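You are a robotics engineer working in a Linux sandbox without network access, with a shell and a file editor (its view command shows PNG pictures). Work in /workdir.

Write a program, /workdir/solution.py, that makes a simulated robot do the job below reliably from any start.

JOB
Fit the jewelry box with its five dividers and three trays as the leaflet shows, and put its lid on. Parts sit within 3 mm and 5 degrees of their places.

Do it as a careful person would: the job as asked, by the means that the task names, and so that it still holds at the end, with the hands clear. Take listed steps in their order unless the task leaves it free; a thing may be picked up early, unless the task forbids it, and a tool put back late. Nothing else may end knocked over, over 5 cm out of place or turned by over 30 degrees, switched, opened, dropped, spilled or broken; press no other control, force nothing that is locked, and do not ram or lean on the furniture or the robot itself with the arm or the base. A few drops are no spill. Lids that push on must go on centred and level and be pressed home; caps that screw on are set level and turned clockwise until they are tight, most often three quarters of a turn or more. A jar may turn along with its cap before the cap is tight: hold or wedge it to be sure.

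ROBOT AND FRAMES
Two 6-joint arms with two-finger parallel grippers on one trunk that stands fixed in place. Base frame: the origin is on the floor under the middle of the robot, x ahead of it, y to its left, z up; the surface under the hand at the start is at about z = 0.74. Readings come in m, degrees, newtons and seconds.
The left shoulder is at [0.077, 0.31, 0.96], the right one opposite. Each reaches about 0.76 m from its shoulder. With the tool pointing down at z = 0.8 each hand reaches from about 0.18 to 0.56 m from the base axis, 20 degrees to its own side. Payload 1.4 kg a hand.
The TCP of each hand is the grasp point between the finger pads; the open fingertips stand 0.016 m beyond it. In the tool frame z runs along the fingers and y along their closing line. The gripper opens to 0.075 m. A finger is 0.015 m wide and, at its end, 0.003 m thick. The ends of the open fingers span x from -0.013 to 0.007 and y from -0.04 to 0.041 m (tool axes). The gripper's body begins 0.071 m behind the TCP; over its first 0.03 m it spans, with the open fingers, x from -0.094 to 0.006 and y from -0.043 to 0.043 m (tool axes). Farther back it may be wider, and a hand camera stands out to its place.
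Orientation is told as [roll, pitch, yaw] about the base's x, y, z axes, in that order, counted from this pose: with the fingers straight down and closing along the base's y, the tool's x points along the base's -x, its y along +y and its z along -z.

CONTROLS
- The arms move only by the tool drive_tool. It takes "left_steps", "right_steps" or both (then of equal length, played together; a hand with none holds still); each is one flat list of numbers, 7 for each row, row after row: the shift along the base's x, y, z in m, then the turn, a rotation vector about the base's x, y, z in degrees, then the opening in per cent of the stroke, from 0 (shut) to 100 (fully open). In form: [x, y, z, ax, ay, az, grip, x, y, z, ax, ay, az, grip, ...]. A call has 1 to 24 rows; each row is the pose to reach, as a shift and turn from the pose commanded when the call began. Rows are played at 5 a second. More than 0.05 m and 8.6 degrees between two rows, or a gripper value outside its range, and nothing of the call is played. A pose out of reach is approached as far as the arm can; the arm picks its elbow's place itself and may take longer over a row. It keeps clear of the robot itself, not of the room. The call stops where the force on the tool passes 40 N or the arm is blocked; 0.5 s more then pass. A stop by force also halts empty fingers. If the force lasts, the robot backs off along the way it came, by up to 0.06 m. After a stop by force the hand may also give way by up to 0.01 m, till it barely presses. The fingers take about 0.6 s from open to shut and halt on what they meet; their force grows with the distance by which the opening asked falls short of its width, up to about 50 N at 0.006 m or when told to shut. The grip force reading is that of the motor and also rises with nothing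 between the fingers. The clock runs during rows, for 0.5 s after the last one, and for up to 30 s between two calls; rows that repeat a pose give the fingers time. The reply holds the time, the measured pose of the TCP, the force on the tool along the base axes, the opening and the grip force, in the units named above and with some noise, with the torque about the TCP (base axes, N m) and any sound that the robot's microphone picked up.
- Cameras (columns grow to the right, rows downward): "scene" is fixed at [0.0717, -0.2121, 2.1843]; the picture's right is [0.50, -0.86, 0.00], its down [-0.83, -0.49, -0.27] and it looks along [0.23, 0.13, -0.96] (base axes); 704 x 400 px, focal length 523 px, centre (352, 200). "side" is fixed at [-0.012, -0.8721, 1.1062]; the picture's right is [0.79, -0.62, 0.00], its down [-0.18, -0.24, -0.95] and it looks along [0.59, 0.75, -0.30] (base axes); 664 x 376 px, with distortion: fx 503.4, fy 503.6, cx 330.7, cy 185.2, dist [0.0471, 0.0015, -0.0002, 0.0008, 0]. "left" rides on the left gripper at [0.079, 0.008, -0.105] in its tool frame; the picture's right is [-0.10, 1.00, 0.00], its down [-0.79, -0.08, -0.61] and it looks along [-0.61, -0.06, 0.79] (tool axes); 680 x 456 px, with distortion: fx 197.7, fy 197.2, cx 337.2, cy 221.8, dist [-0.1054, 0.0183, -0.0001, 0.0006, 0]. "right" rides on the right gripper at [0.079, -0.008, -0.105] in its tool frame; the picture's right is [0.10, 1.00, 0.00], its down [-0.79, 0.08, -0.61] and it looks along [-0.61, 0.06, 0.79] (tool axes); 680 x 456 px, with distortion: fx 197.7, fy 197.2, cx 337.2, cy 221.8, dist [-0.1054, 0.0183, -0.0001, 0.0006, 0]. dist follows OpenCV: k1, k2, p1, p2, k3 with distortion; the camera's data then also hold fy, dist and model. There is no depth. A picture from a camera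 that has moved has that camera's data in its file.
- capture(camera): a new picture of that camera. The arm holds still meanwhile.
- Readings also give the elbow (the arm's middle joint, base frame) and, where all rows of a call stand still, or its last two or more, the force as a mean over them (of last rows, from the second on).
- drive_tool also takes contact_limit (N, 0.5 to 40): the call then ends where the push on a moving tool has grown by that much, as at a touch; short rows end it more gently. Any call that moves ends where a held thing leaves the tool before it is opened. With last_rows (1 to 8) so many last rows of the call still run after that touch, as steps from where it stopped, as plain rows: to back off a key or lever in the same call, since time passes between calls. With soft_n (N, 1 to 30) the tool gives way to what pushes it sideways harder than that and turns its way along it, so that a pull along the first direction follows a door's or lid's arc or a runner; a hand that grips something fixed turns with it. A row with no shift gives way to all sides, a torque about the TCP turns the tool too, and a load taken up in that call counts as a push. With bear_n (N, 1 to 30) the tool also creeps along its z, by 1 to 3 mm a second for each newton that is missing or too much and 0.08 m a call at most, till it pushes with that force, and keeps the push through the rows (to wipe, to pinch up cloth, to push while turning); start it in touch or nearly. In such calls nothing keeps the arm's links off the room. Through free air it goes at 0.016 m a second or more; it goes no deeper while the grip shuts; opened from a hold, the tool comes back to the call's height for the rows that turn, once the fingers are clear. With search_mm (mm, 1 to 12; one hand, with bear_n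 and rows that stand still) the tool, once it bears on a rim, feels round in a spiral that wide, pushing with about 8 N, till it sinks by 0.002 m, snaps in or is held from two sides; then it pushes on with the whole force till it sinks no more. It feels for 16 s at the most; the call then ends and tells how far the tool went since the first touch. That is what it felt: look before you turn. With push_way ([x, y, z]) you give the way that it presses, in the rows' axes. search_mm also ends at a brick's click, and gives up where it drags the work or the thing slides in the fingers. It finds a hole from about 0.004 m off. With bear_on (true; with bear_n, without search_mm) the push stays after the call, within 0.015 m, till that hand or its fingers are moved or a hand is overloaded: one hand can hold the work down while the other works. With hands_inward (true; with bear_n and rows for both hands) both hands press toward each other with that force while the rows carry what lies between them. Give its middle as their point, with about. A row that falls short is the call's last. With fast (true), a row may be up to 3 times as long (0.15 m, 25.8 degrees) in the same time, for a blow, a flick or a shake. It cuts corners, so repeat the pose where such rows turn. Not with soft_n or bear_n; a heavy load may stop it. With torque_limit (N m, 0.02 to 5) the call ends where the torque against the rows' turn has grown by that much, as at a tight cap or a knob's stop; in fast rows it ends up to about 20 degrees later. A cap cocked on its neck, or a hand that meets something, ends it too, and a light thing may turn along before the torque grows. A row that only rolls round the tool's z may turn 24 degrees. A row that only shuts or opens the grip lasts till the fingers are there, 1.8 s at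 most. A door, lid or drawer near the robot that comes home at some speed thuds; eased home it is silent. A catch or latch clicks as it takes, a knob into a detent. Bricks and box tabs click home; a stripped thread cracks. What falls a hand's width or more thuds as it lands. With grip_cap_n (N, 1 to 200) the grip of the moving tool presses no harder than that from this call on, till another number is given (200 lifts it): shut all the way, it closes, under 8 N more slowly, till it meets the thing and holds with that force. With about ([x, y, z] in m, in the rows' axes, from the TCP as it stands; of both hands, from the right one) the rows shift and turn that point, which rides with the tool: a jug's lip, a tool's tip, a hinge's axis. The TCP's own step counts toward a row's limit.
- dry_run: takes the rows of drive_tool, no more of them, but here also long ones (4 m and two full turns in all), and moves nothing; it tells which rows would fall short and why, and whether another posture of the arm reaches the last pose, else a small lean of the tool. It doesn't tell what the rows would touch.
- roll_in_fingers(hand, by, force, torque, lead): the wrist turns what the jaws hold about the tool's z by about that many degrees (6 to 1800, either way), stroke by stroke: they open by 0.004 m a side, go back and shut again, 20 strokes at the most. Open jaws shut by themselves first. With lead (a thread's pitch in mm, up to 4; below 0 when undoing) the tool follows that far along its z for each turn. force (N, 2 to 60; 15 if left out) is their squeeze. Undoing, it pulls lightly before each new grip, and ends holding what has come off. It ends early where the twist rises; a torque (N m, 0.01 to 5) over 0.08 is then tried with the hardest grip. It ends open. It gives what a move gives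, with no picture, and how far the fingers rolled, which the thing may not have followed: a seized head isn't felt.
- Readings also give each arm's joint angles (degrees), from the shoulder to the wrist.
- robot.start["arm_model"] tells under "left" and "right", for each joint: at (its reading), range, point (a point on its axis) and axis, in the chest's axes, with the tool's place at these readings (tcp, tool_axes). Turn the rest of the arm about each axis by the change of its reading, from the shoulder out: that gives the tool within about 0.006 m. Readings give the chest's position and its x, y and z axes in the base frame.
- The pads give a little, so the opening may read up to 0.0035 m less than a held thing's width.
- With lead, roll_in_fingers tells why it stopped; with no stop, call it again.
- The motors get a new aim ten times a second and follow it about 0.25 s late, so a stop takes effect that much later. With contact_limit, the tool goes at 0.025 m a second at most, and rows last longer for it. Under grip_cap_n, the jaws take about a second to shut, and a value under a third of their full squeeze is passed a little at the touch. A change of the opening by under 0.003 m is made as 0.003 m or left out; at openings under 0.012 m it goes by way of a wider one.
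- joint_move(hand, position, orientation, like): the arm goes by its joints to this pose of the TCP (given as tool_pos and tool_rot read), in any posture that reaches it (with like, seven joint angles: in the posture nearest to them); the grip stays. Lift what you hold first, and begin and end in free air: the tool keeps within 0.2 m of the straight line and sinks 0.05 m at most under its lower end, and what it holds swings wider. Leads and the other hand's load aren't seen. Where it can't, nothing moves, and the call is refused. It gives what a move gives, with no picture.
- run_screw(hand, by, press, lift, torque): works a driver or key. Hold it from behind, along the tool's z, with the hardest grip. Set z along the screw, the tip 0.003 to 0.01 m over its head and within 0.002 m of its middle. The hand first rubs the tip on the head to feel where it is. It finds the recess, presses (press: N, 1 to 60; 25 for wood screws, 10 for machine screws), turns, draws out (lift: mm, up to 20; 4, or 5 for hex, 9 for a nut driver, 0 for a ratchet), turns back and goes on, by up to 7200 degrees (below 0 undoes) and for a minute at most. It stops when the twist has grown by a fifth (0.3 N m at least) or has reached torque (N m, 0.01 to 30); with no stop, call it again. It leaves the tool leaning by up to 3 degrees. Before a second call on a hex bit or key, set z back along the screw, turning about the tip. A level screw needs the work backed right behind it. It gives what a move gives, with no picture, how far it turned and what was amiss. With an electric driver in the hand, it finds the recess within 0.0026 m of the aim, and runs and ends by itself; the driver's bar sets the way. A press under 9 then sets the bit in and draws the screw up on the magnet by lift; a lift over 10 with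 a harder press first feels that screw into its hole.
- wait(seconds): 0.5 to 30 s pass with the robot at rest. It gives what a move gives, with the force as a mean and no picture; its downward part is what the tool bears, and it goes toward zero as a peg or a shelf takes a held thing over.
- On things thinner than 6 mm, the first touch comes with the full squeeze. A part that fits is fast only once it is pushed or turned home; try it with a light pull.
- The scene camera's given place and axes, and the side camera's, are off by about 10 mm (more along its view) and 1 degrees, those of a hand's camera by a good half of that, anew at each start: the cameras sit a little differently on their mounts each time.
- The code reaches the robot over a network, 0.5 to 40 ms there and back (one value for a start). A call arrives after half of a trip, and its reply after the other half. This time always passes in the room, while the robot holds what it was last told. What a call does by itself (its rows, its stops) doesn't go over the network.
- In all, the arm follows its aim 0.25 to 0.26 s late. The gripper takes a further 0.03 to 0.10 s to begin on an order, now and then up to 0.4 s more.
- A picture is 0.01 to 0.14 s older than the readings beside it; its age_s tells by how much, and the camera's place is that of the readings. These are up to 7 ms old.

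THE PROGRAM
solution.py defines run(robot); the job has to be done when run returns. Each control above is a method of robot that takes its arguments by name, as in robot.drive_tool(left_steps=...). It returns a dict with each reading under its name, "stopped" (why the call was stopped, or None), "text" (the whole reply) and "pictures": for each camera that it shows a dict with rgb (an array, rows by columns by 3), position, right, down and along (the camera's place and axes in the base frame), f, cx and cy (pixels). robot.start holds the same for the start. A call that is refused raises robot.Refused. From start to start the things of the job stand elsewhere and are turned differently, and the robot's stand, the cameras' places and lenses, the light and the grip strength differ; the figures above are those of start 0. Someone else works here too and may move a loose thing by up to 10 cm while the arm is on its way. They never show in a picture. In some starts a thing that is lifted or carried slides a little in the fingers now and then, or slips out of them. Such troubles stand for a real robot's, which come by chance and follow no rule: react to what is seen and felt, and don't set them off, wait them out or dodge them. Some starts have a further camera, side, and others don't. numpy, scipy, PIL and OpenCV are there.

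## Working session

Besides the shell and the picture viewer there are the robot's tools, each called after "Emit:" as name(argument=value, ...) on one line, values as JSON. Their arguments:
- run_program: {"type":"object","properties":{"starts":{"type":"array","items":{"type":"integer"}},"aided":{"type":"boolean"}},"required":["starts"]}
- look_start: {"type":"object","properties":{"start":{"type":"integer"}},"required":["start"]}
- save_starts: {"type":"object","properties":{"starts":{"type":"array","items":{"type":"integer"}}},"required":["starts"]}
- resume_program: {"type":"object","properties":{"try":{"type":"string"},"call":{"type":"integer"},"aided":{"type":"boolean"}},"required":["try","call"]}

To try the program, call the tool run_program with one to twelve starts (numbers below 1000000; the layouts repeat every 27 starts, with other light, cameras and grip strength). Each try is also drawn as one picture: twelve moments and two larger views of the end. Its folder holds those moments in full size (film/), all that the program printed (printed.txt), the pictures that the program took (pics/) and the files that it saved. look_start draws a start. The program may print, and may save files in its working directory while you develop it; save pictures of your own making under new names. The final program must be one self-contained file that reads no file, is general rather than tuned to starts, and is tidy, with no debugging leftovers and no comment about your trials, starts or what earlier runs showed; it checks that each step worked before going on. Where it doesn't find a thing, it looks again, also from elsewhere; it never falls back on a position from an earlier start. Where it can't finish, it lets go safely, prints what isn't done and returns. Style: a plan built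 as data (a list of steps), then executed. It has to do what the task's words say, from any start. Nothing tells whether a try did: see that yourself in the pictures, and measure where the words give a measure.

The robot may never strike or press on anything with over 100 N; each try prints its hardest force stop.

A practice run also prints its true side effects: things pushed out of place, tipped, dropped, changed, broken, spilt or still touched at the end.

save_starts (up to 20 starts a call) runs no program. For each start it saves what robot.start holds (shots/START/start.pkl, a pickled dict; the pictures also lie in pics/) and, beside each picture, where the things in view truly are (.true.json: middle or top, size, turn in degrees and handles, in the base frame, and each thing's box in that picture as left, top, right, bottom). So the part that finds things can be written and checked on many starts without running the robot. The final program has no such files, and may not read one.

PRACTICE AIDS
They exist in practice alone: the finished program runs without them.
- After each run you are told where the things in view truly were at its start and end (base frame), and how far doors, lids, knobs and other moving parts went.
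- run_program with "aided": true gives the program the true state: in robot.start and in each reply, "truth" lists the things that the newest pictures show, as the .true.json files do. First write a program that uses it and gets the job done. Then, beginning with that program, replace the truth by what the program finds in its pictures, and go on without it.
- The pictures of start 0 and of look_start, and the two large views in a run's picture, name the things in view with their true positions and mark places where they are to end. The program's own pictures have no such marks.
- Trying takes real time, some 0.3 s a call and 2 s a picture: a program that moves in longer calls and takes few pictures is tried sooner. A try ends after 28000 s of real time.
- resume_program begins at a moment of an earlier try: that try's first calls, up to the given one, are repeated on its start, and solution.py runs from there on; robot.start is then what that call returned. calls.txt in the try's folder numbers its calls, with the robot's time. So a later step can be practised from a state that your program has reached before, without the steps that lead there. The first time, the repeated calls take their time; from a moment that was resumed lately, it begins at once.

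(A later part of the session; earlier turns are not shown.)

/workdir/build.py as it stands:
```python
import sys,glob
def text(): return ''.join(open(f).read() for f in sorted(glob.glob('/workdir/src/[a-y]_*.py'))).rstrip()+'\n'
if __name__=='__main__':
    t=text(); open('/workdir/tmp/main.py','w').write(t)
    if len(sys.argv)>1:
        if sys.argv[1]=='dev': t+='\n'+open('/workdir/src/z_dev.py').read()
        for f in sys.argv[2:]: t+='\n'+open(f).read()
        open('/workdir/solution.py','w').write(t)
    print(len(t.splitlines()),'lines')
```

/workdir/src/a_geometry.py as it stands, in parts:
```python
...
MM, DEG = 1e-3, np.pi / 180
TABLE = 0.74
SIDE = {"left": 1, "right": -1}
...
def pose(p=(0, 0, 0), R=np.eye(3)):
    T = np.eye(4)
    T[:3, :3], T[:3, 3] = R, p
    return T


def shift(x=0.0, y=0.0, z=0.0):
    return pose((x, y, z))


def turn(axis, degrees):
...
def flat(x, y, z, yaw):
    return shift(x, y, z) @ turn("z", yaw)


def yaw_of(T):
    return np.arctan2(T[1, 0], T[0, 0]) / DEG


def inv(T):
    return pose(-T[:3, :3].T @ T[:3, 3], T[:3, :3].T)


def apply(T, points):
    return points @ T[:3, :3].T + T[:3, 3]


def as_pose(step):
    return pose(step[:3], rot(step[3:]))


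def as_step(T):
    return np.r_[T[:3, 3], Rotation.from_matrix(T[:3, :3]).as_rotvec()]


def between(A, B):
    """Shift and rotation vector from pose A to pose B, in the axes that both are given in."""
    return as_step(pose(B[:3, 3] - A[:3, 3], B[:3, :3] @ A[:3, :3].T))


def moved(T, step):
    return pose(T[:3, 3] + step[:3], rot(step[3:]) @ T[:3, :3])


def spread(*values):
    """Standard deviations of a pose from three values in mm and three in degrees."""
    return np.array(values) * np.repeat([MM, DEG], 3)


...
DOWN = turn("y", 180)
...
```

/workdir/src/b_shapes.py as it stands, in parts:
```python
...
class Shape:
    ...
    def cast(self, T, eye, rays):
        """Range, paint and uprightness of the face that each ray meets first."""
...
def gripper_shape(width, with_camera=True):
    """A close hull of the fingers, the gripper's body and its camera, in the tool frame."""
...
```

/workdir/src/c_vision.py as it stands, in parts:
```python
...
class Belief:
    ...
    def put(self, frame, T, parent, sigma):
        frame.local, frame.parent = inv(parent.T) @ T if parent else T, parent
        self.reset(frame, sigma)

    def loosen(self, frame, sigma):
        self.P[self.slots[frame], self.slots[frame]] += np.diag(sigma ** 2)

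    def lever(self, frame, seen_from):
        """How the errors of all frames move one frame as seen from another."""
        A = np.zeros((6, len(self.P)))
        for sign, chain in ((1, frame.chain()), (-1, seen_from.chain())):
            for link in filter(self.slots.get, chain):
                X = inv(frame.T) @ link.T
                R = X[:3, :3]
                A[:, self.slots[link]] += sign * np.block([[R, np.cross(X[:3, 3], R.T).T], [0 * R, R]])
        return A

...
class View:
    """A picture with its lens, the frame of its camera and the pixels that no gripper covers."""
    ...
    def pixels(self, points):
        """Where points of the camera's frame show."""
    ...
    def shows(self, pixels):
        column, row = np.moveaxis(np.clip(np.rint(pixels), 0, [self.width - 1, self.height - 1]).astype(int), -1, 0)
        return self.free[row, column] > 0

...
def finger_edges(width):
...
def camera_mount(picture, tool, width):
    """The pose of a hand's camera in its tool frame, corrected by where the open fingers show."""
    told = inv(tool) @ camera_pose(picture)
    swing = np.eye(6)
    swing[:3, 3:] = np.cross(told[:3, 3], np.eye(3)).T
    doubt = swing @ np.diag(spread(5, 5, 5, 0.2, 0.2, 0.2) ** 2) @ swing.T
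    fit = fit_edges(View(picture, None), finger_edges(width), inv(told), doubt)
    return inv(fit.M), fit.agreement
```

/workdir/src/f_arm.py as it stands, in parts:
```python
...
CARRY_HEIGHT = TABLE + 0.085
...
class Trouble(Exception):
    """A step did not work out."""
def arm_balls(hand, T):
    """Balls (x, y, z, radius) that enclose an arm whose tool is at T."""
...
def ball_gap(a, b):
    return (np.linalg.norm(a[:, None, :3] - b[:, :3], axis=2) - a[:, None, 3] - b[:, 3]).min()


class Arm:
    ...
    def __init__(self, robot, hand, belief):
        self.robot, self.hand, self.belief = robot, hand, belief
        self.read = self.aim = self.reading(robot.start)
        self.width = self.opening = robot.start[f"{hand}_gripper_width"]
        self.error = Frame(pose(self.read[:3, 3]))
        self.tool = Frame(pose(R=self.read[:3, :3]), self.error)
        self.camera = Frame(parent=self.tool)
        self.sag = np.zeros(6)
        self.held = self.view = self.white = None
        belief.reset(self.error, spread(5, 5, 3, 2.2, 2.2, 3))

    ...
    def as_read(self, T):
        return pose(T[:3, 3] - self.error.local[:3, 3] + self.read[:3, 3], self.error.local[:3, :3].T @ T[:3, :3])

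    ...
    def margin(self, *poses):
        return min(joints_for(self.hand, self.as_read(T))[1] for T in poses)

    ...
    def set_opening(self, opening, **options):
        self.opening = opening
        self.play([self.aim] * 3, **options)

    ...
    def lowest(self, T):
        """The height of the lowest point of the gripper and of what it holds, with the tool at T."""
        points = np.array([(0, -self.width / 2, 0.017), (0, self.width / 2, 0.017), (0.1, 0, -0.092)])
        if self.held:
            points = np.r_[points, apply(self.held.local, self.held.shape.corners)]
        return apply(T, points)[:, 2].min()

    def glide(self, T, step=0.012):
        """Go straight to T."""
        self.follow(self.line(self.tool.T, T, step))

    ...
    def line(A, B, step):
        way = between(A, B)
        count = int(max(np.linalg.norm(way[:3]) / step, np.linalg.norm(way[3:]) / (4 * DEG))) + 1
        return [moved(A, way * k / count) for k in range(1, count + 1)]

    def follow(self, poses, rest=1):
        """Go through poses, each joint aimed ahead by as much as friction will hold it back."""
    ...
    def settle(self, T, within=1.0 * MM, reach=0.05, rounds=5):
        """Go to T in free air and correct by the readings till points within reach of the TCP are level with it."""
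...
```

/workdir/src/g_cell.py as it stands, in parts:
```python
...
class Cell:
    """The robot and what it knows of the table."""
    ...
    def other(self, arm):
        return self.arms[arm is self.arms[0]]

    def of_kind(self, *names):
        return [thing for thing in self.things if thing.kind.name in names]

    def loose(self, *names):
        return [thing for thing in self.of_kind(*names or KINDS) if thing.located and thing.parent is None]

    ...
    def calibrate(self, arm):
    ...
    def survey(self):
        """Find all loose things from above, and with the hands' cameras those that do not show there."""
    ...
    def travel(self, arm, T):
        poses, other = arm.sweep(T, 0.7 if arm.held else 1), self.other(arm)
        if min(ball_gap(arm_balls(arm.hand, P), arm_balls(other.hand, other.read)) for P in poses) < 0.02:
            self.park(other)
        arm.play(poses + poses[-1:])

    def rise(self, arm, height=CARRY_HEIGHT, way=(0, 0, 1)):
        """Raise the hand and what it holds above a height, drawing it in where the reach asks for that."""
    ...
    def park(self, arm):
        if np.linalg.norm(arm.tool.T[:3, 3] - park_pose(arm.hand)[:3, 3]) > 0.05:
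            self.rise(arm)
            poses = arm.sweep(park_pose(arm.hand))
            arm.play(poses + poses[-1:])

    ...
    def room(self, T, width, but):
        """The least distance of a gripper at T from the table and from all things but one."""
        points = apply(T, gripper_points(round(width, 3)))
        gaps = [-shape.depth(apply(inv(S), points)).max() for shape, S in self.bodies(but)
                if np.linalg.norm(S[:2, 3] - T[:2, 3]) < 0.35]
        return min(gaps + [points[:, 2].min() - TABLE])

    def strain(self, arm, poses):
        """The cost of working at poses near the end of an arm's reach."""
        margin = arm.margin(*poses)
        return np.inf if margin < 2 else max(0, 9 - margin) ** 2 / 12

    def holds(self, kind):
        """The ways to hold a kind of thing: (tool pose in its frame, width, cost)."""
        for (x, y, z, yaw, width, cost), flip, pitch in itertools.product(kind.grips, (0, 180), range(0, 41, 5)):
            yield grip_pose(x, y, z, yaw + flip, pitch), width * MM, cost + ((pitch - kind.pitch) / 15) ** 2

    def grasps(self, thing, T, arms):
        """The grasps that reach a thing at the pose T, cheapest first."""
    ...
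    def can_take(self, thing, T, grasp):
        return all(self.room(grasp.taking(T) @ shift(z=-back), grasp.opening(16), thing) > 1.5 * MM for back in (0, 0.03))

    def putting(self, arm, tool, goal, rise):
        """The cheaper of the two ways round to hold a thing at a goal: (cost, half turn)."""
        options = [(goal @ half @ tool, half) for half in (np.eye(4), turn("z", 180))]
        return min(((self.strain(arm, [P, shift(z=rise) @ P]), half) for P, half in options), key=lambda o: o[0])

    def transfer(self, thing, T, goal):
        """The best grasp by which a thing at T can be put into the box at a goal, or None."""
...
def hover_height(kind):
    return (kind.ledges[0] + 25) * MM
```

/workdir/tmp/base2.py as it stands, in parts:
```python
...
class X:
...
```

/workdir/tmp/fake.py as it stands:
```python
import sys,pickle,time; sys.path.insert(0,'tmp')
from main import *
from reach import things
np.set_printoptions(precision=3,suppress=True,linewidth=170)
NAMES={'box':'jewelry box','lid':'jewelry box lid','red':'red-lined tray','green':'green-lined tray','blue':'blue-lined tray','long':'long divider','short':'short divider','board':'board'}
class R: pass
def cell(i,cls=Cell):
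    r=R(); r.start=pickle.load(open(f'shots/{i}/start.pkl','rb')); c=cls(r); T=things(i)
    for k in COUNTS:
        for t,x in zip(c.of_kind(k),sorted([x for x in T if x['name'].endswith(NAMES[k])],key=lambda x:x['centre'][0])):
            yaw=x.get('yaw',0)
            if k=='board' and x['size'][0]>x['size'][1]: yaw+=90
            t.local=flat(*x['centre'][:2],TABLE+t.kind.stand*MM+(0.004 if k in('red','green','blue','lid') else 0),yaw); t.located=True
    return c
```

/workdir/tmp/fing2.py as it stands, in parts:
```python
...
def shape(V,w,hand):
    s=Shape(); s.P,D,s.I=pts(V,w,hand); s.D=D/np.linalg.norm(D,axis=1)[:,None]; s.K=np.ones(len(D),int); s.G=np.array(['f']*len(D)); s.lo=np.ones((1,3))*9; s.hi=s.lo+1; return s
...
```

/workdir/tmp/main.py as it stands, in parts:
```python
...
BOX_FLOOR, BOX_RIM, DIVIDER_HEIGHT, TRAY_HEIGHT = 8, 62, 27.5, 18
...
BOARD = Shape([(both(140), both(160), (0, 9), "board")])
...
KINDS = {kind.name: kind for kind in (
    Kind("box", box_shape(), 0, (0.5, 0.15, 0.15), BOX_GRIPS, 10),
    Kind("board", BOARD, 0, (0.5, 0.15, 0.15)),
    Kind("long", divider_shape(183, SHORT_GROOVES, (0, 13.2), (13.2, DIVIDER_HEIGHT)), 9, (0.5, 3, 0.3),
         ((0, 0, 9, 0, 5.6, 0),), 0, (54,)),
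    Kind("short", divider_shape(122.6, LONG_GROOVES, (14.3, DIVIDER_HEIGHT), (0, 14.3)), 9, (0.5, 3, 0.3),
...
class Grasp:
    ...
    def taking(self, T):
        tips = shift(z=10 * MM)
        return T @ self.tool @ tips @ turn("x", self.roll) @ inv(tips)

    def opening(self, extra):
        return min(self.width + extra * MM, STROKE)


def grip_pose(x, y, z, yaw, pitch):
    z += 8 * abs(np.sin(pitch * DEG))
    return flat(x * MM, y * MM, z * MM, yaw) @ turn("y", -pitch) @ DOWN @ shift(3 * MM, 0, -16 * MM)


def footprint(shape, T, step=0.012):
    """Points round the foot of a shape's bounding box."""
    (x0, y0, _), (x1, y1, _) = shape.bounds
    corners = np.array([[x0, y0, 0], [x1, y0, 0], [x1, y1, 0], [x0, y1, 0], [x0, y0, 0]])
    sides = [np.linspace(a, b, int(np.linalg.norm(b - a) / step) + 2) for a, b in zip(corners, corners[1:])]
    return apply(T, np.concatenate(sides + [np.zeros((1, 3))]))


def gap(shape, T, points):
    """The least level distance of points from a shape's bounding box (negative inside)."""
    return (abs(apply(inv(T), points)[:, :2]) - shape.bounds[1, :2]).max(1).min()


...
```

```bash
cd /workdir; python - <<'E'
s=open('src/c_vision.py').read()
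s=s.replace('''    def loosen(self, frame, sigma):
        self.P[self.slots[frame], self.slots[frame]] += np.diag(sigma ** 2)
''','''    def loosen(self, frame, sigma, about=None):
        """Add doubt about the frame's own axes, or about those of another pose."""
        root = np.diag(sigma) if about is None else carry_over(inv(frame.T) @ about) * sigma
        self.P[self.slots[frame], self.slots[frame]] += root @ root.T
''')
s=s.replace('''                X = inv(frame.T) @ link.T
                R = X[:3, :3]
                A[:, self.slots[link]] += sign * np.block([[R, np.cross(X[:3, 3], R.T).T], [0 * R, R]])
''','''                A[:, self.slots[link]] += sign * carry_over(inv(frame.T) @ link.T)
''')
s=s.replace('''    swing = np.eye(6)
    swing[:3, 3:] = np.cross(told[:3, 3], np.eye(3)).T
    doubt = swing @ np.diag(spread(5, 5, 5, 0.2, 0.2, 0.2) ** 2) @ swing.T
    fit = fit_edges(View(picture, None), finger_edges(width), inv(told), doubt)
''','''    root = carry_over(told) * spread(5, 5, 5, 0.2, 0.2, 0.2)
    fit = fit_edges(View(picture, None), finger_edges(width), inv(told), root @ root.T)
''')
open('src/c_vision.py','w').write(s)
s=open('src/a_geometry.py').read()
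s=s.replace('''def spread(''','''def carry_over(X):
    """The matrix that turns a small step about the axes of the pose X into one about the axes that X is given in."""
    R = X[:3, :3]
    return np.block([[R, np.cross(X[:3, 3], R.T).T], [0 * R, R]])


def spread(''')
open('src/a_geometry.py','w').write(s)
s=open('src/g_cell.py').read()
s=s.replace('range(0, 41, 5)','range(0, 51, 5)')
open('src/g_cell.py','w').write(s)
E
cat > src/h_work.py <<'E'
# ---------------------------------------------------------------- the work

FINGERTIPS = shift(z=10 * MM)
SLIDE = spread(2, 0.2, 2, 0.2, 2, 0.2)     # how a thing may slide between the pads, about the fingertips
NUDGES = ((0, 0), (0, 0), (0, 0.8), (0, -0.8), (1, 0), (-1, 0), (0, 0))     # where to try at a ledge (mm)


class Worker(Cell):

    def find_all(self):
        for arm in self.arms:
            self.calibrate(arm)
        self.survey()

    # -- taking and letting go

    def regard(self, arm, thing):
        """Look at a thing that is to be taken; it has to be where it is believed to be."""
        near = [other for other in self.loose() if other is not thing and other.kind.name != "board"
                and np.linalg.norm(other.T[:2, 3] - thing.T[:2, 3]) < 0.16]
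        if not self.look(arm, thing, *near)[thing]:
            self.belief.loosen(thing, spread(8, 8, 3, 3, 3, 6))
            if not self.match(arm.view, arm, thing):
                raise Trouble(f"the {thing.kind.name} is not where it was")

    def approach(self, thing, grasp):
        arm, T = grasp.arm, grasp.taking(thing.T)
        arm.opening = grasp.opening(30)
        self.travel(arm, T @ shift(z=(CARRY_HEIGHT - arm.lowest(T)) / T[2, 2]))
        self.regard(arm, thing)

    def grip(self, thing, choose):
        """Close a hand on a thing, by the grasp that `choose` gives for its latest pose."""
        grasp = None
        for _ in range(4):
            last, grasp = grasp, choose()
            if grasp is None:
                raise Trouble(f"no grasp reaches the {thing.kind.name}")
            if last and last.arm is grasp.arm and last.tool[:3, 1] @ grasp.tool[:3, 1] > 0.9:
                break
            self.approach(thing, grasp)
        arm = grasp.arm
        arm.opening = grasp.opening(18)
        arm.settle(grasp.taking(thing.T) @ shift(z=-0.028), 2 * MM)
        self.regard(arm, thing)
        arm.settle(grasp.taking(thing.T) @ shift(z=-0.022), 1.5 * MM, rounds=3)
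        arm.settle(grasp.taking(thing.T), 1.5 * MM, rounds=2)
        self.regard(arm, thing)
        miss = as_step(inv(grasp.taking(thing.T)) @ arm.tool.T)
        if np.linalg.norm(miss[:3]) > 5 * MM:
            raise Trouble(f"the fingers did not get round the {thing.kind.name}")
        arm.set_opening(0)
        if not -3.6 * MM < arm.width - grasp.width < 4 * MM:
            raise Trouble(f"the fingers missed the {thing.kind.name}")
        return grasp

    def pick(self, thing, choose):
        grasp = self.grip(thing, choose)
        arm, boxed = grasp.arm, thing.parent is self.box
        off = as_step(inv(arm.tool.T @ FINGERTIPS) @ thing.T @ grasp.tool @ FINGERTIPS) * [1, 0, 1, 0, 1, 0]
        self.belief.put(thing, arm.tool.T @ FINGERTIPS @ as_pose(off) @ inv(grasp.tool @ FINGERTIPS), arm.tool, np.zeros(6))
        self.belief.loosen(thing, spread(1, 1, 1, 1.5, 1, 1.5), arm.tool.T @ FINGERTIPS)
        arm.held, arm.grasp, thing.place = thing, grasp, None
        way = np.array([0, 0, 1]) - arm.tool.T[:3, 2] * (not boxed)
        arm.glide(pose(0.015 * way / way[2]) @ arm.tool.T, 0.005)
        self.rise(arm, way=way if boxed else -arm.tool.T[:3, 2])
        self.check_hold(arm)

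    def check_hold(self, arm):
        thing = arm.held
        self.belief.loosen(thing, SLIDE, arm.tool.T @ FINGERTIPS)
        if not self.look(arm, thing)[thing]:
            self.belief.loosen(thing, 4 * SLIDE, arm.tool.T @ FINGERTIPS)
            if self.match(arm.view, arm, thing) is False:
                raise Trouble(f"the {thing.kind.name} does not show in the fingers")

    def let_go(self, arm, parent):
        thing = arm.held
        arm.set_opening(arm.grasp.opening(9))
        self.belief.put(thing, thing.T, parent, spread(1.5, 1.5, 1.5, 2, 1.5, 1))
        arm.held = None
        arm.glide(shift(z=0.02) @ arm.tool.T, 0.007)
        self.rise(arm)

    # -- the box

    def awkwardness(self, B):
        """How hard it is to reach all places in the box when it stands at B."""
        left, right = self.arms
        total = 0
        for arm, name, x, y in ((left, "long", 0, 20.5), (left, "short", 45, 0), (right, "red", -60, 0), (right, "lid", 0, 0)):
            kind = KINDS[name]
            goal = B @ flat(x * MM, y * MM, (BOX_RIM - kind.ledges[0]) * MM, 90 * (name == "short"))
            total += min(((pitch - kind.pitch) / 15) ** 2 + self.putting(
                arm, grip_pose(*kind.grips[0][:4], pitch), goal, hover_height(kind))[0] for pitch in (5, 15, 25, 35))
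        return total

    def crowding(self, start, end):
        """How much the box would crowd other things on its way and at its end: the cost and the worst of them."""
        way, costs = between(start, end), []
        for thing in self.loose():
            if thing is not self.box and np.linalg.norm(thing.T[:2, 3] - end[:2, 3]) < 0.42:
                points = footprint(thing.shape, thing.T)
                gaps = [gap(self.box.shape, moved(start, way * t), points) for t in np.linspace(0, 1, 6)]
                wanted = 8 * MM if thing.kind.name == "board" else 20 * MM
                short = max(0, min(gaps[0], 8 * MM) - min(gaps)) + max(0, wanted - gaps[-1]) / 2
                costs.append(((short / (5 * MM)) ** 2, thing))
        return sum(cost for cost, _ in costs), max(costs, key=lambda pair: pair[0], default=(0, None))[1]

    def box_site(self):
        """Where the box is best worked on, and what has to make room for it first."""
        now = self.box.T
        sites = [now] + [flat(x, y, now[2, 3], yaw) for x in np.arange(0.32, 0.47, 0.02)
                         for y in np.arange(-0.03, 0.13, 0.025) for yaw in (-102, -90, -78)]
        options = []
        for B in sites:
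            cost = self.awkwardness(B) + (B is not now) * (1 + 8 * np.linalg.norm(B[:2, 3] - now[:2, 3]))
            if cost < min((option[0] for option in options), default=np.inf):
                crowding, worst = self.crowding(now, B)
                options.append((cost + crowding, B, None))
                if worst and worst.kind.name in ("red", "green", "blue", "lid"):
                    worst.located = False
                    options.append((cost + 6 + self.crowding(now, B)[0], B, worst))
                    worst.located = True
        return min(options, key=lambda option: option[0])[1:]

    def bring_box(self):
        """Slide the box to where both arms can work in it."""
        box = self.box
        for _ in range(4):
            if not box.located:
                raise Trouble("the box was not found")
            site, obstacle = self.box_site()
            if obstacle:
                self.set_aside(obstacle, keep_clear=[moved(box.T, between(box.T, site) * t) for t in (0.5, 1)])
            elif np.allclose(site, box.T):
                return
            else:
                self.slide_box(site)

    def slide_box(self, site):
        box = self.box

        def choose():
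            found = [(grasp.cost + self.strain(grasp.arm, [grasp.taking(site), shift(z=0.04) @ grasp.taking(site)]), grasp)
                     for grasp in self.grasps(box, box.T, self.arms) if abs(grasp.roll) < 5]
            found = sorted((pair for pair in found if pair[0] < np.inf), key=lambda pair: pair[0])
            return next((grasp for _, grasp in found if self.can_take(box, box.T, grasp)), None)
        grasp = self.grip(box, choose)
        arm, start, hold = grasp.arm, box.T, inv(box.T) @ grasp.arm.tool.T
        arm.held, arm.grasp = None, grasp
        try:
            arm.follow([B @ hold for B in arm.line(start, site, 0.008)])
        finally:
            end = arm.tool.T @ inv(hold)
            box.local = moved(start, between(start, end) * [1, 1, 0, 0, 0, 1])
            self.belief.loosen(box, spread(6, 6, 0.3, 0.1, 0.1, 5))
        arm.glide(arm.tool.T)
        arm.set_opening(grasp.opening(20))
        self.rise(arm)
        self.regard(arm, box)

    # -- moving a thing out of the way or into reach

    def resting_places(self, thing, keep_clear):
        """Free level poses for a thing on the table or on a board, nearest first."""
        found = []
        obstacles = [(other.shape, other.T) for other in self.loose() if other is not thing and other.kind.name != "board"]
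        obstacles += [(self.box.shape, B) for B in keep_clear]
        for x, y, yaw in itertools.product(np.arange(0.26, 0.56, 0.04), np.arange(-0.48, 0.49, 0.04), range(0, 180, 45)):
            T = flat(x, y, TABLE, yaw)
            points = footprint(thing.shape, T, 0.025)
            if points[:, 0].min() < 0.2 or abs(points[:, 1]).max() > 0.54:
                continue
            if any(gap(shape, S, points) < 0.035 for shape, S in obstacles):
                continue
            for board in self.loose("board"):
                if gap(BOARD, board.T, points) < 0.012:
                    racked = board.T[1, 3] > self.box.T[1, 3]
                    within = (abs(apply(inv(board.T), points)[:, :2]) < BOARD.bounds[1, :2] - 0.01).all()
                    T = shift(z=BOARD.bounds[1, 2]) @ T if within and not racked else None
                    break
            if T is not None:
                found.append(T)
        return sorted(found, key=lambda T: np.linalg.norm(T[:2, 3] - thing.T[:2, 3]))

    def rest_for(self, thing, arm, tool, keep_clear, goal):
        """Where a thing that is held by a tool pose can be put down so that it can be taken well afterwards."""
        for T in self.resting_places(thing, keep_clear):
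            cost, half = self.putting(arm, tool, T, 0.08)
            if cost < 1 and self.room(T @ half @ tool, 0.04, thing) > 0:
                after = self.transfer(thing, T, goal) if goal is not None else next(iter(self.grasps(thing, T, self.arms)), None)
                if after and after.cost < 4:
                    return T @ half
        raise Trouble(f"there is no room to put the {thing.kind.name} down")

    def set_aside(self, thing, keep_clear=(), goal=None):
        if thing.parent not in (arm.tool for arm in self.arms):
            self.pick(thing, lambda: next((grasp for grasp in self.grasps(thing, thing.T, self.arms)
                                           if self.can_take(thing, thing.T, grasp)), None))
        arm = next(arm for arm in self.arms if arm.held is thing)
        T = self.rest_for(thing, arm, inv(thing.local), keep_clear, goal)
        self.travel(arm, shift(z=CARRY_HEIGHT - T[2, 3]) @ T @ inv(thing.local))
        self.check_hold(arm)
        arm.settle(shift(z=0.012) @ T @ inv(thing.local), 3 * MM)
        for height in np.arange(8, -14, -4) * MM:
            arm.glide(shift(z=height) @ T @ inv(thing.local))
            if thing.T[2, 3] - T[2, 3] > height + 3 * MM:
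                break
        self.let_go(arm, None)
        self.belief.put(thing, flat(*thing.T[:2, 3], T[2, 3], yaw_of(thing.T)), None, spread(5, 5, 2, 2, 2, 4))
        self.regard(arm, thing)

    # -- putting a part into the box

    def post(self, watcher, arm, poses, T):
        """Set the free hand where its camera best shows a part at T while the other hand passes through poses."""
        view, thing = watcher.view, arm.held
        points = np.r_[apply(T, thing.shape.points[::len(thing.shape.points) // 20]),
                       apply(self.box.T, footprint(self.box.shape, shift(z=BOX_RIM * MM), 0.06)[:-1])]
        busy = np.concatenate([arm_balls(arm.hand, arm.as_read(P)) for P in poses])
        holder, side, best = gripper_shape(arm.width), SIDE[watcher.hand], (0, None)
        for bearing, distance, skew, pitch in itertools.product(range(60, 181, 20), (0.16, 0.19, 0.22, 0.26),
                                                                (-45, -25, 0, 25, 45), (0, 25)):
            eye = flat(*self.box.T[:2, 3], TABLE + 0.2, side * bearing) @ shift(x=distance)
            P = eye @ turn("z", 180 + skew) @ turn("y", -pitch) @ DOWN @ pose(-watcher.camera.local[:3, 3])
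            P = shift(z=max(0, CARRY_HEIGHT - watcher.lowest(P))) @ P
            C = P @ watcher.camera.local
            rays, local = points - C[:3, 3], apply(inv(C), points)
            ranges = np.linalg.norm(rays, axis=1)
            shown = view.shows(view.pixels(local)) & (local[:, 2] > 0.45 * ranges)
            if (shown / ranges).sum() > best[0] and watcher.margin(P) > 4:
                value = (shown * (holder.cast(poses[1], C[:3, 3], rays)[0] > 1) / ranges).sum()
                if value > best[0] and ball_gap(arm_balls(watcher.hand, watcher.as_read(P)), busy) > 0.025:
                    best = value, P
        if best[1] is not None:
            watcher.opening = 0.012
            self.travel(watcher, best[1])

    def watch(self, arm, thing, both_hands=True):
        """Look at a part and the box; each has to show to one of the hands."""
        views = [self.look(arm, thing, self.box) if thing.parent is arm.tool else self.look(arm, self.box, thing)]
        if both_hands or not all(views[0].values()):
            views.append(self.look(self.other(arm), self.box, thing))
        for one in (self.box, thing):
            if not any(seen[one] for seen in views):
                raise Trouble(f"the {one.kind.name} does not show where it should")

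    def seat(self, arm, place):
        """Lower the held part into its place, past each ledge on the way."""
        thing = arm.held
        place = place @ self.putting(arm, inv(thing.local), self.box.T @ place, hover_height(thing.kind))[1]

        def tool(height, x=0, y=0, yaw=0):
            return self.box.T @ place @ flat(x * MM, y * MM, height * MM, yaw) @ inv(thing.local)

        def heights():
            foot = thing.shape.corners[::2]
            return apply(inv(self.box.T @ place) @ thing.T, foot)[:, 2] / MM

        def wiggle(height, size):
            phases = np.linspace(0, 4 * np.pi, 21)
            sizes = size * np.minimum(1, np.minimum(phases, phases[::-1]) / 1.8)
            arm.follow([tool(height, s * np.cos(a), s * np.sin(a), 0.5 * s * np.sin(1.5 * a)) for a, s in zip(phases, sizes)])

        rim, hover = thing.kind.ledges[0], hover_height(thing.kind) / MM
        self.travel(arm, tool(hover))
        self.check_hold(arm)
        self.post(self.other(arm), arm, [tool(hover), tool(rim), tool(0)], tool(rim) @ thing.local)
        self.watch(arm, thing)
        arm.settle(tool(rim + 7), 1.5 * MM)
        self.watch(arm, thing)
        for ledge in thing.kind.ledges:
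            for attempt, nudge in enumerate(NUDGES):
                if ledge == rim or attempt:
                    arm.settle(tool(ledge + 3, *nudge), 0.6 * MM, reach=0.06)
                else:
                    arm.glide(tool(ledge + 2), 0.005)
                arm.glide(tool(ledge - 4, *nudge), 0.002)
                if heights().mean() > ledge - 2.5:
                    wiggle(ledge - 4, 2)
                if ledge == rim or heights().mean() > ledge - 2.5:
                    self.belief.loosen(thing, SLIDE / 3, arm.tool.T @ FINGERTIPS)
                    self.belief.loosen(self.box, spread(0.7, 0.7, 0, 0, 0, 0.3))
                    self.watch(arm, thing)
                if heights().mean() < ledge - 2 and heights().max() < ledge - 0.8:
                    break
            else:
                raise Trouble(f"the {thing.kind.name} does not go in")
        arm.glide(tool(2), 0.005)
        arm.glide(tool(-3), 0.003)
        self.let_go(arm, self.box)
        self.watch(arm, thing)

    def is_home(self, thing, place):
        middle = pose(thing.shape.bounds.mean(0))
        misses = [between(place @ half @ middle, thing.local @ middle) for half in (np.eye(4), turn("z", 180))]
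        return thing.parent is self.box and any(
            np.linalg.norm(miss[:3]) < 2.4 * MM and np.linalg.norm(miss[3:]) < 4.5 * DEG for miss in misses)

    def put_in(self, name, x, y, yaw):
        """Put a part of a kind at its place in the box (mm and degrees in the box's frame)."""
        place = flat(x * MM, y * MM, (BOX_RIM - KINDS[name].ledges[0]) * MM, yaw)
        parts = [thing for thing in self.of_kind(name) if thing.located and thing.place is None]
        if not parts:
            raise Trouble(f"no {name} was found")
        thing = min(parts, key=lambda part: (part.parent is None, np.linalg.norm(part.T[:2, 3])))
        if not any(arm.held is thing for arm in self.arms):
            if self.transfer(thing, thing.T, self.box.T @ place) is None:
                self.set_aside(thing, goal=self.box.T @ place)
            self.pick(thing, lambda: self.transfer(thing, thing.T, self.box.T @ place))
        self.seat(next(arm for arm in self.arms if arm.held is thing), place)
        if not self.is_home(thing, place):
            raise Trouble(f"the {name} does not sit in its place")
        thing.place = place

    # -- after trouble

    def recover(self):
        for arm in self.arms:
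            if arm.held and arm.width < max(arm.grasp.width - 3.6 * MM, 0.6 * MM):
                self.belief.put(arm.held, arm.held.T, None, spread(50, 50, 50, 30, 30, 30))
                arm.held.located, arm.held = False, None
            if arm.held is None and arm.opening == 0:
                arm.set_opening(arm.width + 0.012)
            self.rise(arm)
        self.survey()

    def finish(self):
        for arm in self.arms:
            self.park(arm)


# ---------------------------------------------------------------- the plan

PLAN = [
    ("find the things", Worker.find_all, ()),
    ("slide the box within reach of both arms", Worker.bring_box, ()),
    ("fit the far long divider", Worker.put_in, ("long", 0, 20.5, 0)),
    ("fit the near long divider", Worker.put_in, ("long", 0, -20.5, 0)),
    ("fit the right short divider", Worker.put_in, ("short", 45, 0, 90)),
    ("fit the middle short divider", Worker.put_in, ("short", 0, 0, 90)),
    ("fit the left short divider", Worker.put_in, ("short", -45, 0, 90)),
    ("put the red tray on the left", Worker.put_in, ("red", -59.8, 0, 0)),
    ("put the green tray in the middle", Worker.put_in, ("green", 0, 0, 0)),
    ("put the blue tray on the right", Worker.put_in, ("blue", 59.8, 0, 0)),
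    ("put the lid on", Worker.put_in, ("lid", 0, 0, 0)),
]
ATTEMPTS = 3


def run(robot):
    worker, left = Worker(robot), list(PLAN)
    failures = 0
    while left and failures < ATTEMPTS:
        title, action, arguments = left[0]
        try:
            if failures:
                worker.recover()
            action(worker, *arguments)
            left, failures = left[1:], 0
        except (Trouble, robot.Refused) as trouble:
            print(f"{title}: {trouble}")
            failures += 1
    worker.finish()
    print("not done: " + "; ".join(step[0] for step in left) if left else "done")
E
cat > src/z_dev.py <<'E'

# ======== dev hooks
import pickle, time, sys, os, traceback
np.set_printoptions(precision=1, suppress=True, linewidth=200)
U6 = spread(1, 1, 1, 1, 1, 1)
class Tap:
    def __init__(s, r):
        s.r, s.start, s.Refused, s.n, s.truth, s.log, s.t = r, r.start, r.Refused, 0, {}, [], 0
    def __getstate__(s): return {}
    def __getattr__(s, name):
        if name.startswith('__'): raise AttributeError(name)
        def call(**k):
            s.n += 1; r = getattr(s.r, name)(**k); s.t = r.get('time_s', s.t); s.last = r
            tr = r.get('truth') or []
            s.truth = tr['things'] if isinstance(tr, dict) else tr
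            s.log.append((name, k, {a: b for a, b in r.items() if a != 'pictures'}))
            if r.get('stopped') or 'sound' in r.get('text', '').lower() or 'hear' in r.get('text', '').lower(): say('!!', r['stopped'], [l for l in r['text'].splitlines() if ':' not in l[:26] or 'sound' in l.lower()])
            return r
        return call
TAP = None; T0 = time.time()
def say(*a): print('#%d' % TAP.n, *a, flush=True)
def wrap(cls, name, before=None, after=None):
    f = getattr(cls, name)
    def g(s, *a, **k):
        if before: before(s, *a, **k)
        r = f(s, *a, **k)
        if after: after(s, r, *a, **k)
        return r
    setattr(cls, name, g)
    for i, st in enumerate(PLAN):
        if st[1] is f: PLAN[i] = (st[0], g, st[2])
FITS = []
_fe = fit_edges
def fit_edges(view, edges, expected, doubt):
    f = _fe(view, edges, expected, doubt); FITS.append((edges, f, expected)); return f
def snapshot(s, tag):
    views = [a.view for a in s.arms]
    for a in s.arms: a.view = None
    pickle.dump(s, open('%s_%04d.pkl' % (tag, TAP.n), 'wb'))
    for a, v in zip(s.arms, views): a.view = v
_pic = Cell.picture
def picture(s, camera):
    p = _pic(s, camera); snapshot(s, 'snap'); return p
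Cell.picture = picture
_match = Cell.match
def match(s, view, arm, thing):
    k = len(FITS); r = _match(s, view, arm, thing)
    NOTE.append(thing.kind.name + (':-' if len(FITS) == k else ':%s%.2f/%d/s%.0f' % ('' if r else 'X', FITS[-1][1].agreement, len(FITS[-1][0].points), FITS[k][1].surprise)))
    if not INLOOK: say('  rematch', NOTE.pop())
    return r
Cell.match = match
NOTE = []; INLOOK = False; GOAL = [None]
def rel(s, thing):
    return min((between(GOAL[0] @ h, inv(s.box.T) @ thing.T) / U6 for h in (np.eye(4), turn('z', 180))), key=lambda d: abs(d[5]))
_look = Cell.look
def look(s, arm, *things):
    global INLOOK
    NOTE.clear(); FITS.clear(); INLOOK = True; r = _look(s, arm, *things); INLOOK = False
    part = [t for t in things if t is not s.box][:1]
    say('look', arm.hand[0].upper(), ' '.join(NOTE), *(['rel', rel(s, part[0])] if GOAL[0] is not None and s.box in things and part else []))
    return r
Cell.look = look
def b_seat(s, arm, place): GOAL[0] = place; snapshot(s, 'seat')
wrap(Worker, 'seat', b_seat, lambda s, r, *a: GOAL.__setitem__(0, None))
def b_put(s, *a): GOAL[0] = None; say('==== put_in', a, 't=%.0f real=%.0f' % (TAP.t, time.time() - T0)); snapshot(s, 'step')
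def true_rel(s, *_):
    if not TAP.truth: return
    b = [x for x in TAP.truth if x['name'] == 'jewelry box']
    if b:
        B = flat(*b[0]['centre'][:2], TABLE, b[0]['yaw'])
        say('truth', [(x['name'][:5], *(apply(inv(B), np.array(x['centre'])) / MM).round(1).tolist(), x['tilt']) for x in TAP.truth if x is not b[0] and np.hypot(*np.subtract(x['centre'], b[0]['centre'])[:2]) < .08])
wrap(Worker, 'put_in', b_put, true_rel)
wrap(Worker, 'approach', lambda s, t, g: say('approach', t.kind.name, g.arm.hand, 'pitch %.0f roll %d w %.1f cost %.1f' % (np.arccos(-g.tool[2, 2]) / DEG, g.roll, g.width / MM, g.cost), t.T[:3, 3] / MM, '%.0f' % yaw_of(t.T)))
wrap(Worker, 'grip', None, lambda s, g, t, c: say('gripped w %.1f' % (g.arm.width / MM), 'miss', as_step(inv(g.taking(t.T)) @ g.arm.tool.T) / U6, 'err', between(g.arm.read, g.arm.tool.T) / U6))
wrap(Worker, 'check_hold', None, lambda s, r, a: say('hold', as_step(inv(FINGERTIPS) @ a.held.local @ a.grasp.tool @ FINGERTIPS) / U6, 'w %.1f' % (a.width / MM)))
wrap(Worker, 'slide_box', lambda s, B: say('slide', s.box.T[:2, 3] / MM, '%.0f' % yaw_of(s.box.T), '->', B[:2, 3] / MM, '%.0f' % yaw_of(B)), lambda s, r, B: say('box at', s.box.T[:3, 3] / MM, '%.0f' % yaw_of(s.box.T)))
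wrap(Cell, 'survey', None, lambda s, r: say('survey', ' '.join('%s(%.0f,%.0f,%.0f)' % (t.kind.name, *t.T[:2, 3] / MM, yaw_of(t.T)) if t.located else t.kind.name + '?' for t in s.things if t.parent is None)))
def a_follow(a, r, poses, **k):
    if GOAL[0] is not None and a.held and VERBOSE: say('   go' if len(poses) < 20 else '   wiggle', 'miss', between(poses[-1], a.tool.T) / U6, 'rel', rel(WORKER[0], a.held), 'F', np.array(TAP.last[a.hand + '_force']))
wrap(Arm, 'follow', None, a_follow)
WORKER = [None]; VERBOSE = True
wrap(Worker, '__init__', None, lambda s, r, *a: WORKER.__setitem__(0, s))
_run = run
def run(robot):
    global TAP
    TAP = Tap(robot)
    try: _run(TAP)
    except Exception: traceback.print_exc(file=sys.stdout)
    finally: pickle.dump(TAP.log, open('log.pkl', 'wb')); say('end t=%.0f real=%.0f' % (TAP.t, time.time() - T0))
E
sed -i 's/self.held = self.view = self.white = None/self.held = self.grasp = self.view = self.white = None/' src/f_arm.py
python build.py dev; cat > tmp/t_site.py <<'E'
from fake import *
t0=time.time()
for i in range(27):
    c=cell(i,Worker); B,ob=c.box_site()
    print(i,c.box.T[:2,3],round(yaw_of(c.box.T)),'->',B[:2,3],round(yaw_of(B)),'awk %.1f crowd %.1f'%(c.awkwardness(B),c.crowding(c.box.T,B)[0]),ob and ob.kind.name)
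print(time.time()-t0)
E
python tmp/t_site.py
```

```text
1512 lines
0 [ 0.486 -0.009] -102 -> [0.42 0.02] -90 awk 0.3 crowd 0.0 None
1 [0.503 0.11 ] -72 -> [0.38  0.045] -78 awk 0.3 crowd 0.1 None
2 [0.514 0.123] -97 -> [0.34  0.095] -78 awk 0.4 crowd 319.0 red
3 [0.455 0.001] -109 -> [0.42 0.02] -90 awk 0.3 crowd 0.0 None
4 [0.485 0.013] -76 -> [0.42 0.02] -78 awk 0.3 crowd 0.0 None
5 [0.495 0.058] -68 -> [0.42 0.02] -90 awk 0.3 crowd 0.0 None
6 [ 0.488 -0.006] -121 -> [0.42 0.02] -90 awk 0.3 crowd 0.0 None
7 [0.554 0.078] -104 -> [0.36 0.07] -90 awk 0.3 crowd 0.0 None
8 [0.516 0.114] -59 -> [0.4   0.045] -78 awk 0.3 crowd 0.0 None
9 [0.502 0.008] -86 -> [0.4  0.02] -102 awk 0.3 crowd 0.0 None
10 [0.475 0.163] -105 -> [0.42 0.12] -90 awk 3.4 crowd 0.0 None
11 [0.498 0.061] -88 -> [0.4   0.045] -78 awk 0.3 crowd 0.0 None
12 [0.519 0.025] -72 -> [0.42 0.02] -90 awk 0.3 crowd 0.0 None
13 [ 0.458 -0.024] -82 -> [0.42 0.02] -90 awk 0.3 crowd 0.0 None
14 [0.472 0.085] -74 -> [0.36 0.07] -90 awk 0.3 crowd 0.0 None
15 [0.559 0.089] -70 -> [0.36 0.07] -90 awk 0.3 crowd 0.0 None
16 [ 0.519 -0.004] -123 -> [0.42 0.02] -90 awk 0.3 crowd 0.0 None
17 [0.521 0.017] -87 -> [0.42 0.02] -90 awk 0.3 crowd 233.6 green
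18 [0.445 0.078] -67 -> [0.38  0.045] -78 awk 0.3 crowd 0.1 None
19 [ 0.518 -0.023] -117 -> [0.42 0.02] -90 awk 0.3 crowd 0.0 None
20 [0.447 0.097] -116 -> [0.4   0.045] -78 awk 0.3 crowd 0.0 None
21 [0.488 0.072] -90 -> [0.38  0.045] -102 awk 0.3 crowd 0.0 None
22 [0.466 0.167] -78 -> [0.32  0.095] -90 awk 0.3 crowd 0.4 None
23 [ 0.459 -0.042] -65 -> [ 0.38 -0.03] -102 awk 0.3 crowd 0.0 None
24 [0.466 0.037] -97 -> [0.4   0.045] -78 awk 0.3 crowd 0.0 None
25 [0.549 0.094] -113 -> [0.36 0.12] -102 awk 1.2 crowd 0.0 None
26 [0.48  0.145] -109 -> [0.36 0.12] -102 awk 1.2 crowd 0.0 None
27.19121289253235
```

Emit:
run_program(starts=[0], aided=true)

```text
start 0: the program ran to its end; ended at 6 s after 3 calls; force stops 0; side effects: none; picture: runs/007_start0/film.png
truly, at the start (base frame, m): jewelry box middle [0.486, -0.009, 0.771], turned -102.0 degrees; long divider middle [0.557, 0.311, 0.763], turned -97.0 degrees; long divider middle [0.604, 0.306, 0.763], turned -97.0 degrees; short divider middle [0.414, 0.328, 0.763], turned -97.0 degrees; short divider middle [0.461, 0.322, 0.763], turned -97.0 degrees; short divider middle [0.509, 0.317, 0.763], turned -97.0 degrees; red-lined tray middle [0.432, -0.477, 0.756], turned -172.0 degrees; green-lined tray middle [0.54, -0.197, 0.758], turned -105.0 degrees; blue-lined tray middle [0.392, -0.286, 0.758], turned -50.0 degrees; jewelry box lid middle [0.648, -0.368, 0.766], turned 12.0 degrees; tray board middle [0.52, -0.313, 0.744], turned -87.0 degrees; divider board middle [0.533, 0.314, 0.749], turned -97.0 degrees
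truly, at the end (base frame, m): jewelry box middle [0.486, -0.009, 0.771], turned -102.0 degrees; long divider middle [0.557, 0.311, 0.763], turned -97.0 degrees; long divider middle [0.604, 0.306, 0.763], turned -97.0 degrees; short divider middle [0.414, 0.328, 0.763], turned -97.0 degrees; short divider middle [0.461, 0.322, 0.763], turned -97.0 degrees; short divider middle [0.509, 0.317, 0.763], turned -97.0 degrees; red-lined tray middle [0.432, -0.477, 0.756], turned -172.0 degrees; green-lined tray middle [0.54, -0.197, 0.758], turned -105.0 degrees; blue-lined tray middle [0.392, -0.286, 0.758], turned -50.0 degrees; jewelry box lid middle [0.648, -0.368, 0.766], turned 12.0 degrees; tray board middle [0.52, -0.313, 0.744], turned -87.0 degrees; divider board middle [0.533, 0.314, 0.749], turned -97.0 degrees
Traceback (most recent call last):
  File "solution.py", line 1510, in run
    try: _run(TAP)
         ~~~~^^^^^
  File "solution.py", line 1416, in run
    action(worker, *arguments)
    ~~~~~~^^^^^^^^^^^^^^^^^^^^
  File "solution.py", line 1069, in find_all
    self.survey()
    ~~~~~~~~~~~^^
  File "solution.py", line 1449, in g
    r = f(s, *a, **k)
  File "solution.py", line 963, in survey
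    view = View(self.picture("scene"), self.scene)
                ~~~~~~~~~~~~^^^^^^^^^
  File "solution.py", line 1466, in picture
    p = _pic(s, camera); snapshot(s, 'snap'); return p
                         ~~~~~~~~^^^^^^^^^^^
  File "solution.py", line 1462, in snapshot
    pickle.dump(s, open('%s_%04d.pkl' % (tag, TAP.n), 'wb'))
    ~~~~~~~~~~~^^^^^^^^^^^^^^^^^^^^^^^^^^^^^^^^^^^^^^^^^^^^^
_pickle.PicklingError: Can't pickle <class '<run_path>.Worker'>: import of module '<run_path>' failed
#3 end t=6 real=4
```

```bash
cd /workdir; python - <<'E'
s=open('src/z_dev.py').read()
s=s.replace("""    pickle.dump(s, open('%s_%04d.pkl' % (tag, TAP.n), 'wb'))
""","""    os.makedirs('snap', exist_ok=True)
    with open('snap/%s_%04d.pkl' % (tag, TAP.n), 'wb') as f: Dump(f).dump(s)
""")
s=s.replace("def snapshot(s, tag):","""class Dump(pickle.Pickler):
    def persistent_id(s, o):
        if isinstance(o, type) and o.__name__ in ('Worker', 'Arm', 'Frame', 'Belief', 'Thing', 'Grasp', 'View', 'Tap'): return 'class', o.__name__
        if isinstance(o, Kind): return 'kind', o.name
        if isinstance(o, Shape): return 'shape', next(k for k in KINDS if KINDS[k].shape is o)
        if isinstance(o, Tap): return 'tap', ''
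class Load(pickle.Unpickler):
    def persistent_load(s, p): return {'class': lambda n: globals()[n], 'kind': KINDS.get, 'shape': lambda n: KINDS[n].shape, 'tap': lambda n: TAP}[p[0]](p[1])
def snapshot(s, tag):""")
s=s.replace("    def __getstate__(s): return {}\n","")
open('src/z_dev.py','w').write(s)
E
python build.py dev
```

```text
1520 lines
```

Emit:
run_program(starts=[0], aided=true)

```text
start 0: the program ran to its end; ended at 310 s after 146 calls; force stops 0; side effects: jewelry long is still touched; picture: runs/008_start0/film.png
truly, at the start (base frame, m): jewelry box middle [0.486, -0.009, 0.771], turned -102.0 degrees; long divider middle [0.557, 0.311, 0.763], turned -97.0 degrees; long divider middle [0.604, 0.306, 0.763], turned -97.0 degrees; short divider middle [0.414, 0.328, 0.763], turned -97.0 degrees; short divider middle [0.461, 0.322, 0.763], turned -97.0 degrees; short divider middle [0.509, 0.317, 0.763], turned -97.0 degrees; red-lined tray middle [0.432, -0.477, 0.756], turned -172.0 degrees; green-lined tray middle [0.54, -0.197, 0.758], turned -105.0 degrees; blue-lined tray middle [0.392, -0.286, 0.758], turned -50.0 degrees; jewelry box lid middle [0.648, -0.368, 0.766], turned 12.0 degrees; tray board middle [0.52, -0.313, 0.744], turned -87.0 degrees; divider board middle [0.533, 0.314, 0.749], turned -97.0 degrees
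truly, at the end (base frame, m): jewelry box middle [0.433, 0.027, 0.771], turned -88.0 degrees; long divider middle [0.453, 0.028, 0.762], turned 92.0 degrees; long divider middle [0.246, 0.501, 0.959], turned 20.0 degrees; short divider middle [0.415, 0.327, 0.763], turned -97.0 degrees; short divider middle [0.463, 0.322, 0.763], turned -97.0 degrees; short divider middle [0.511, 0.317, 0.763], turned -97.0 degrees; red-lined tray middle [0.432, -0.477, 0.756], turned -172.0 degrees; green-lined tray middle [0.54, -0.197, 0.758], turned -105.0 degrees; blue-lined tray middle [0.392, -0.286, 0.758], turned -50.0 degrees; jewelry box lid middle [0.648, -0.368, 0.766], turned 12.0 degrees; tray board middle [0.52, -0.313, 0.744], turned -87.0 degrees; divider board middle [0.534, 0.314, 0.749], turned -97.0 degrees
look R box:0.93/467/s1 long:0.99/152/s2 rel [-0.2 -0.3  0.3 -0.1 -0.1 -0.1]
#86 truth [('long ', -0.3, 20.0, 22.0, 0)]
#86 ==== put_in ('long', 0, -20.5, 0) t=161 real=164
#86 approach long left pitch 0 roll -3 w 5.6 cost 0.2 [600.8 303.3 749. ] 83
#88 look L long:0.98/130/s4 short:0.99/170/s1 short:0.99/163/s0
#92 look L long:0.98/208/s5 short:0.99/178/s1 short:0.99/164/s0
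#98 look L long:0.75/105/s0 short:0.95/143/s1 short:0.99/159/s0
#99 gripped w 5.2 miss [ 1.7  0.8  0.3  0.1 -0.1  0.1] err [-5.4 -0.2 -4.2  0.3  2.1  1.6]
#102 look L long:1.00/52/s1
#102 hold [-1.  -0.1  0.6 -0.3  1.  -0.4] w 5.2
#104 look L long:1.00/118/s0
#104 hold [-0.9 -0.2  1.  -0.7  1.8 -0.3] w 5.2
#106 look L long:0.99/118/s0 box:0.83/318/s5 rel [-4.3  0.3 75.3 -0.1  2.9 -1.1]
#107 look R box:0.93/374/s18 long:0.97/132/s3 rel [-3.9  0.6 76.7 -0.3  1.7 -1. ]
fit the near long divider: the left arm stopped: out of reach
#113 survey box(428,24,-89) board(530,315,83) board(515,-315,93) short(411,330,83) short(459,323,84) short(506,317,84) red(430,-483,7) green(538,-198,76) blue(390,-290,130) lid(643,-373,12)
#113 ==== put_in ('long', 0, -20.5, 0) t=201 real=209
#116 look L long:1.00/115/s0
#116 hold [-0.7 -0.1 -0.  -0.7  1.4 -0.4] w 5.2
#121 look L long:0.99/118/s0 box:0.97/289/s19 rel [-470.6 -143.7  196.1    7.7    4.7  -70.5]
#122 look R box:0.99/470/s1 long:- rel [-470.8 -143.6  196.1    7.7    4.7  -70.5]
fit the near long divider: the left arm stopped: out of reach
#125    go miss [ 2.7  0.6  2.8 -0.   0.2  0.2] rel [-8.   2.4 80.1  0.1 -0.4  3.5] F [-3.5  2.2 -0.8]
#130 survey box(428,26,-89) board(530,315,83) board(515,-315,93) short(412,330,83) short(459,325,84) short(507,318,84) red(430,-483,7) green(537,-197,76) blue(388,-290,130) lid(643,-373,12)
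#130 ==== put_in ('long', 0, -20.5, 0) t=256 real=267
#133 look L long:1.00/114/s0
#133 hold [-0.7 -0.1  0.7 -0.8  1.9 -0.3] w 5.2
#138 look L long:1.00/117/s0 box:0.97/233/s0 rel [-482.4 -150.1  192.9    3.9    6.4  -72.4]
#139 look R box:0.99/464/s0 long:- rel [-482.5 -150.2  192.9    3.9    6.4  -72.4]
fit the near long divider: the left arm stopped: out of reach
#142    go miss [ 1.4 -0.6 -1.  -0.   0.2  0.1] rel [-10.7   0.1  75.7  -0.7   0.1   2.3] F [-0.8  1.3 -0.8]
not done: fit the near long divider; fit the right short divider; fit the middle short divider; fit the left short divider; put the red tray on the left; put the green tray in the middle; put the blue tray on the right; put the lid on
#146 end t=310 real=315
```

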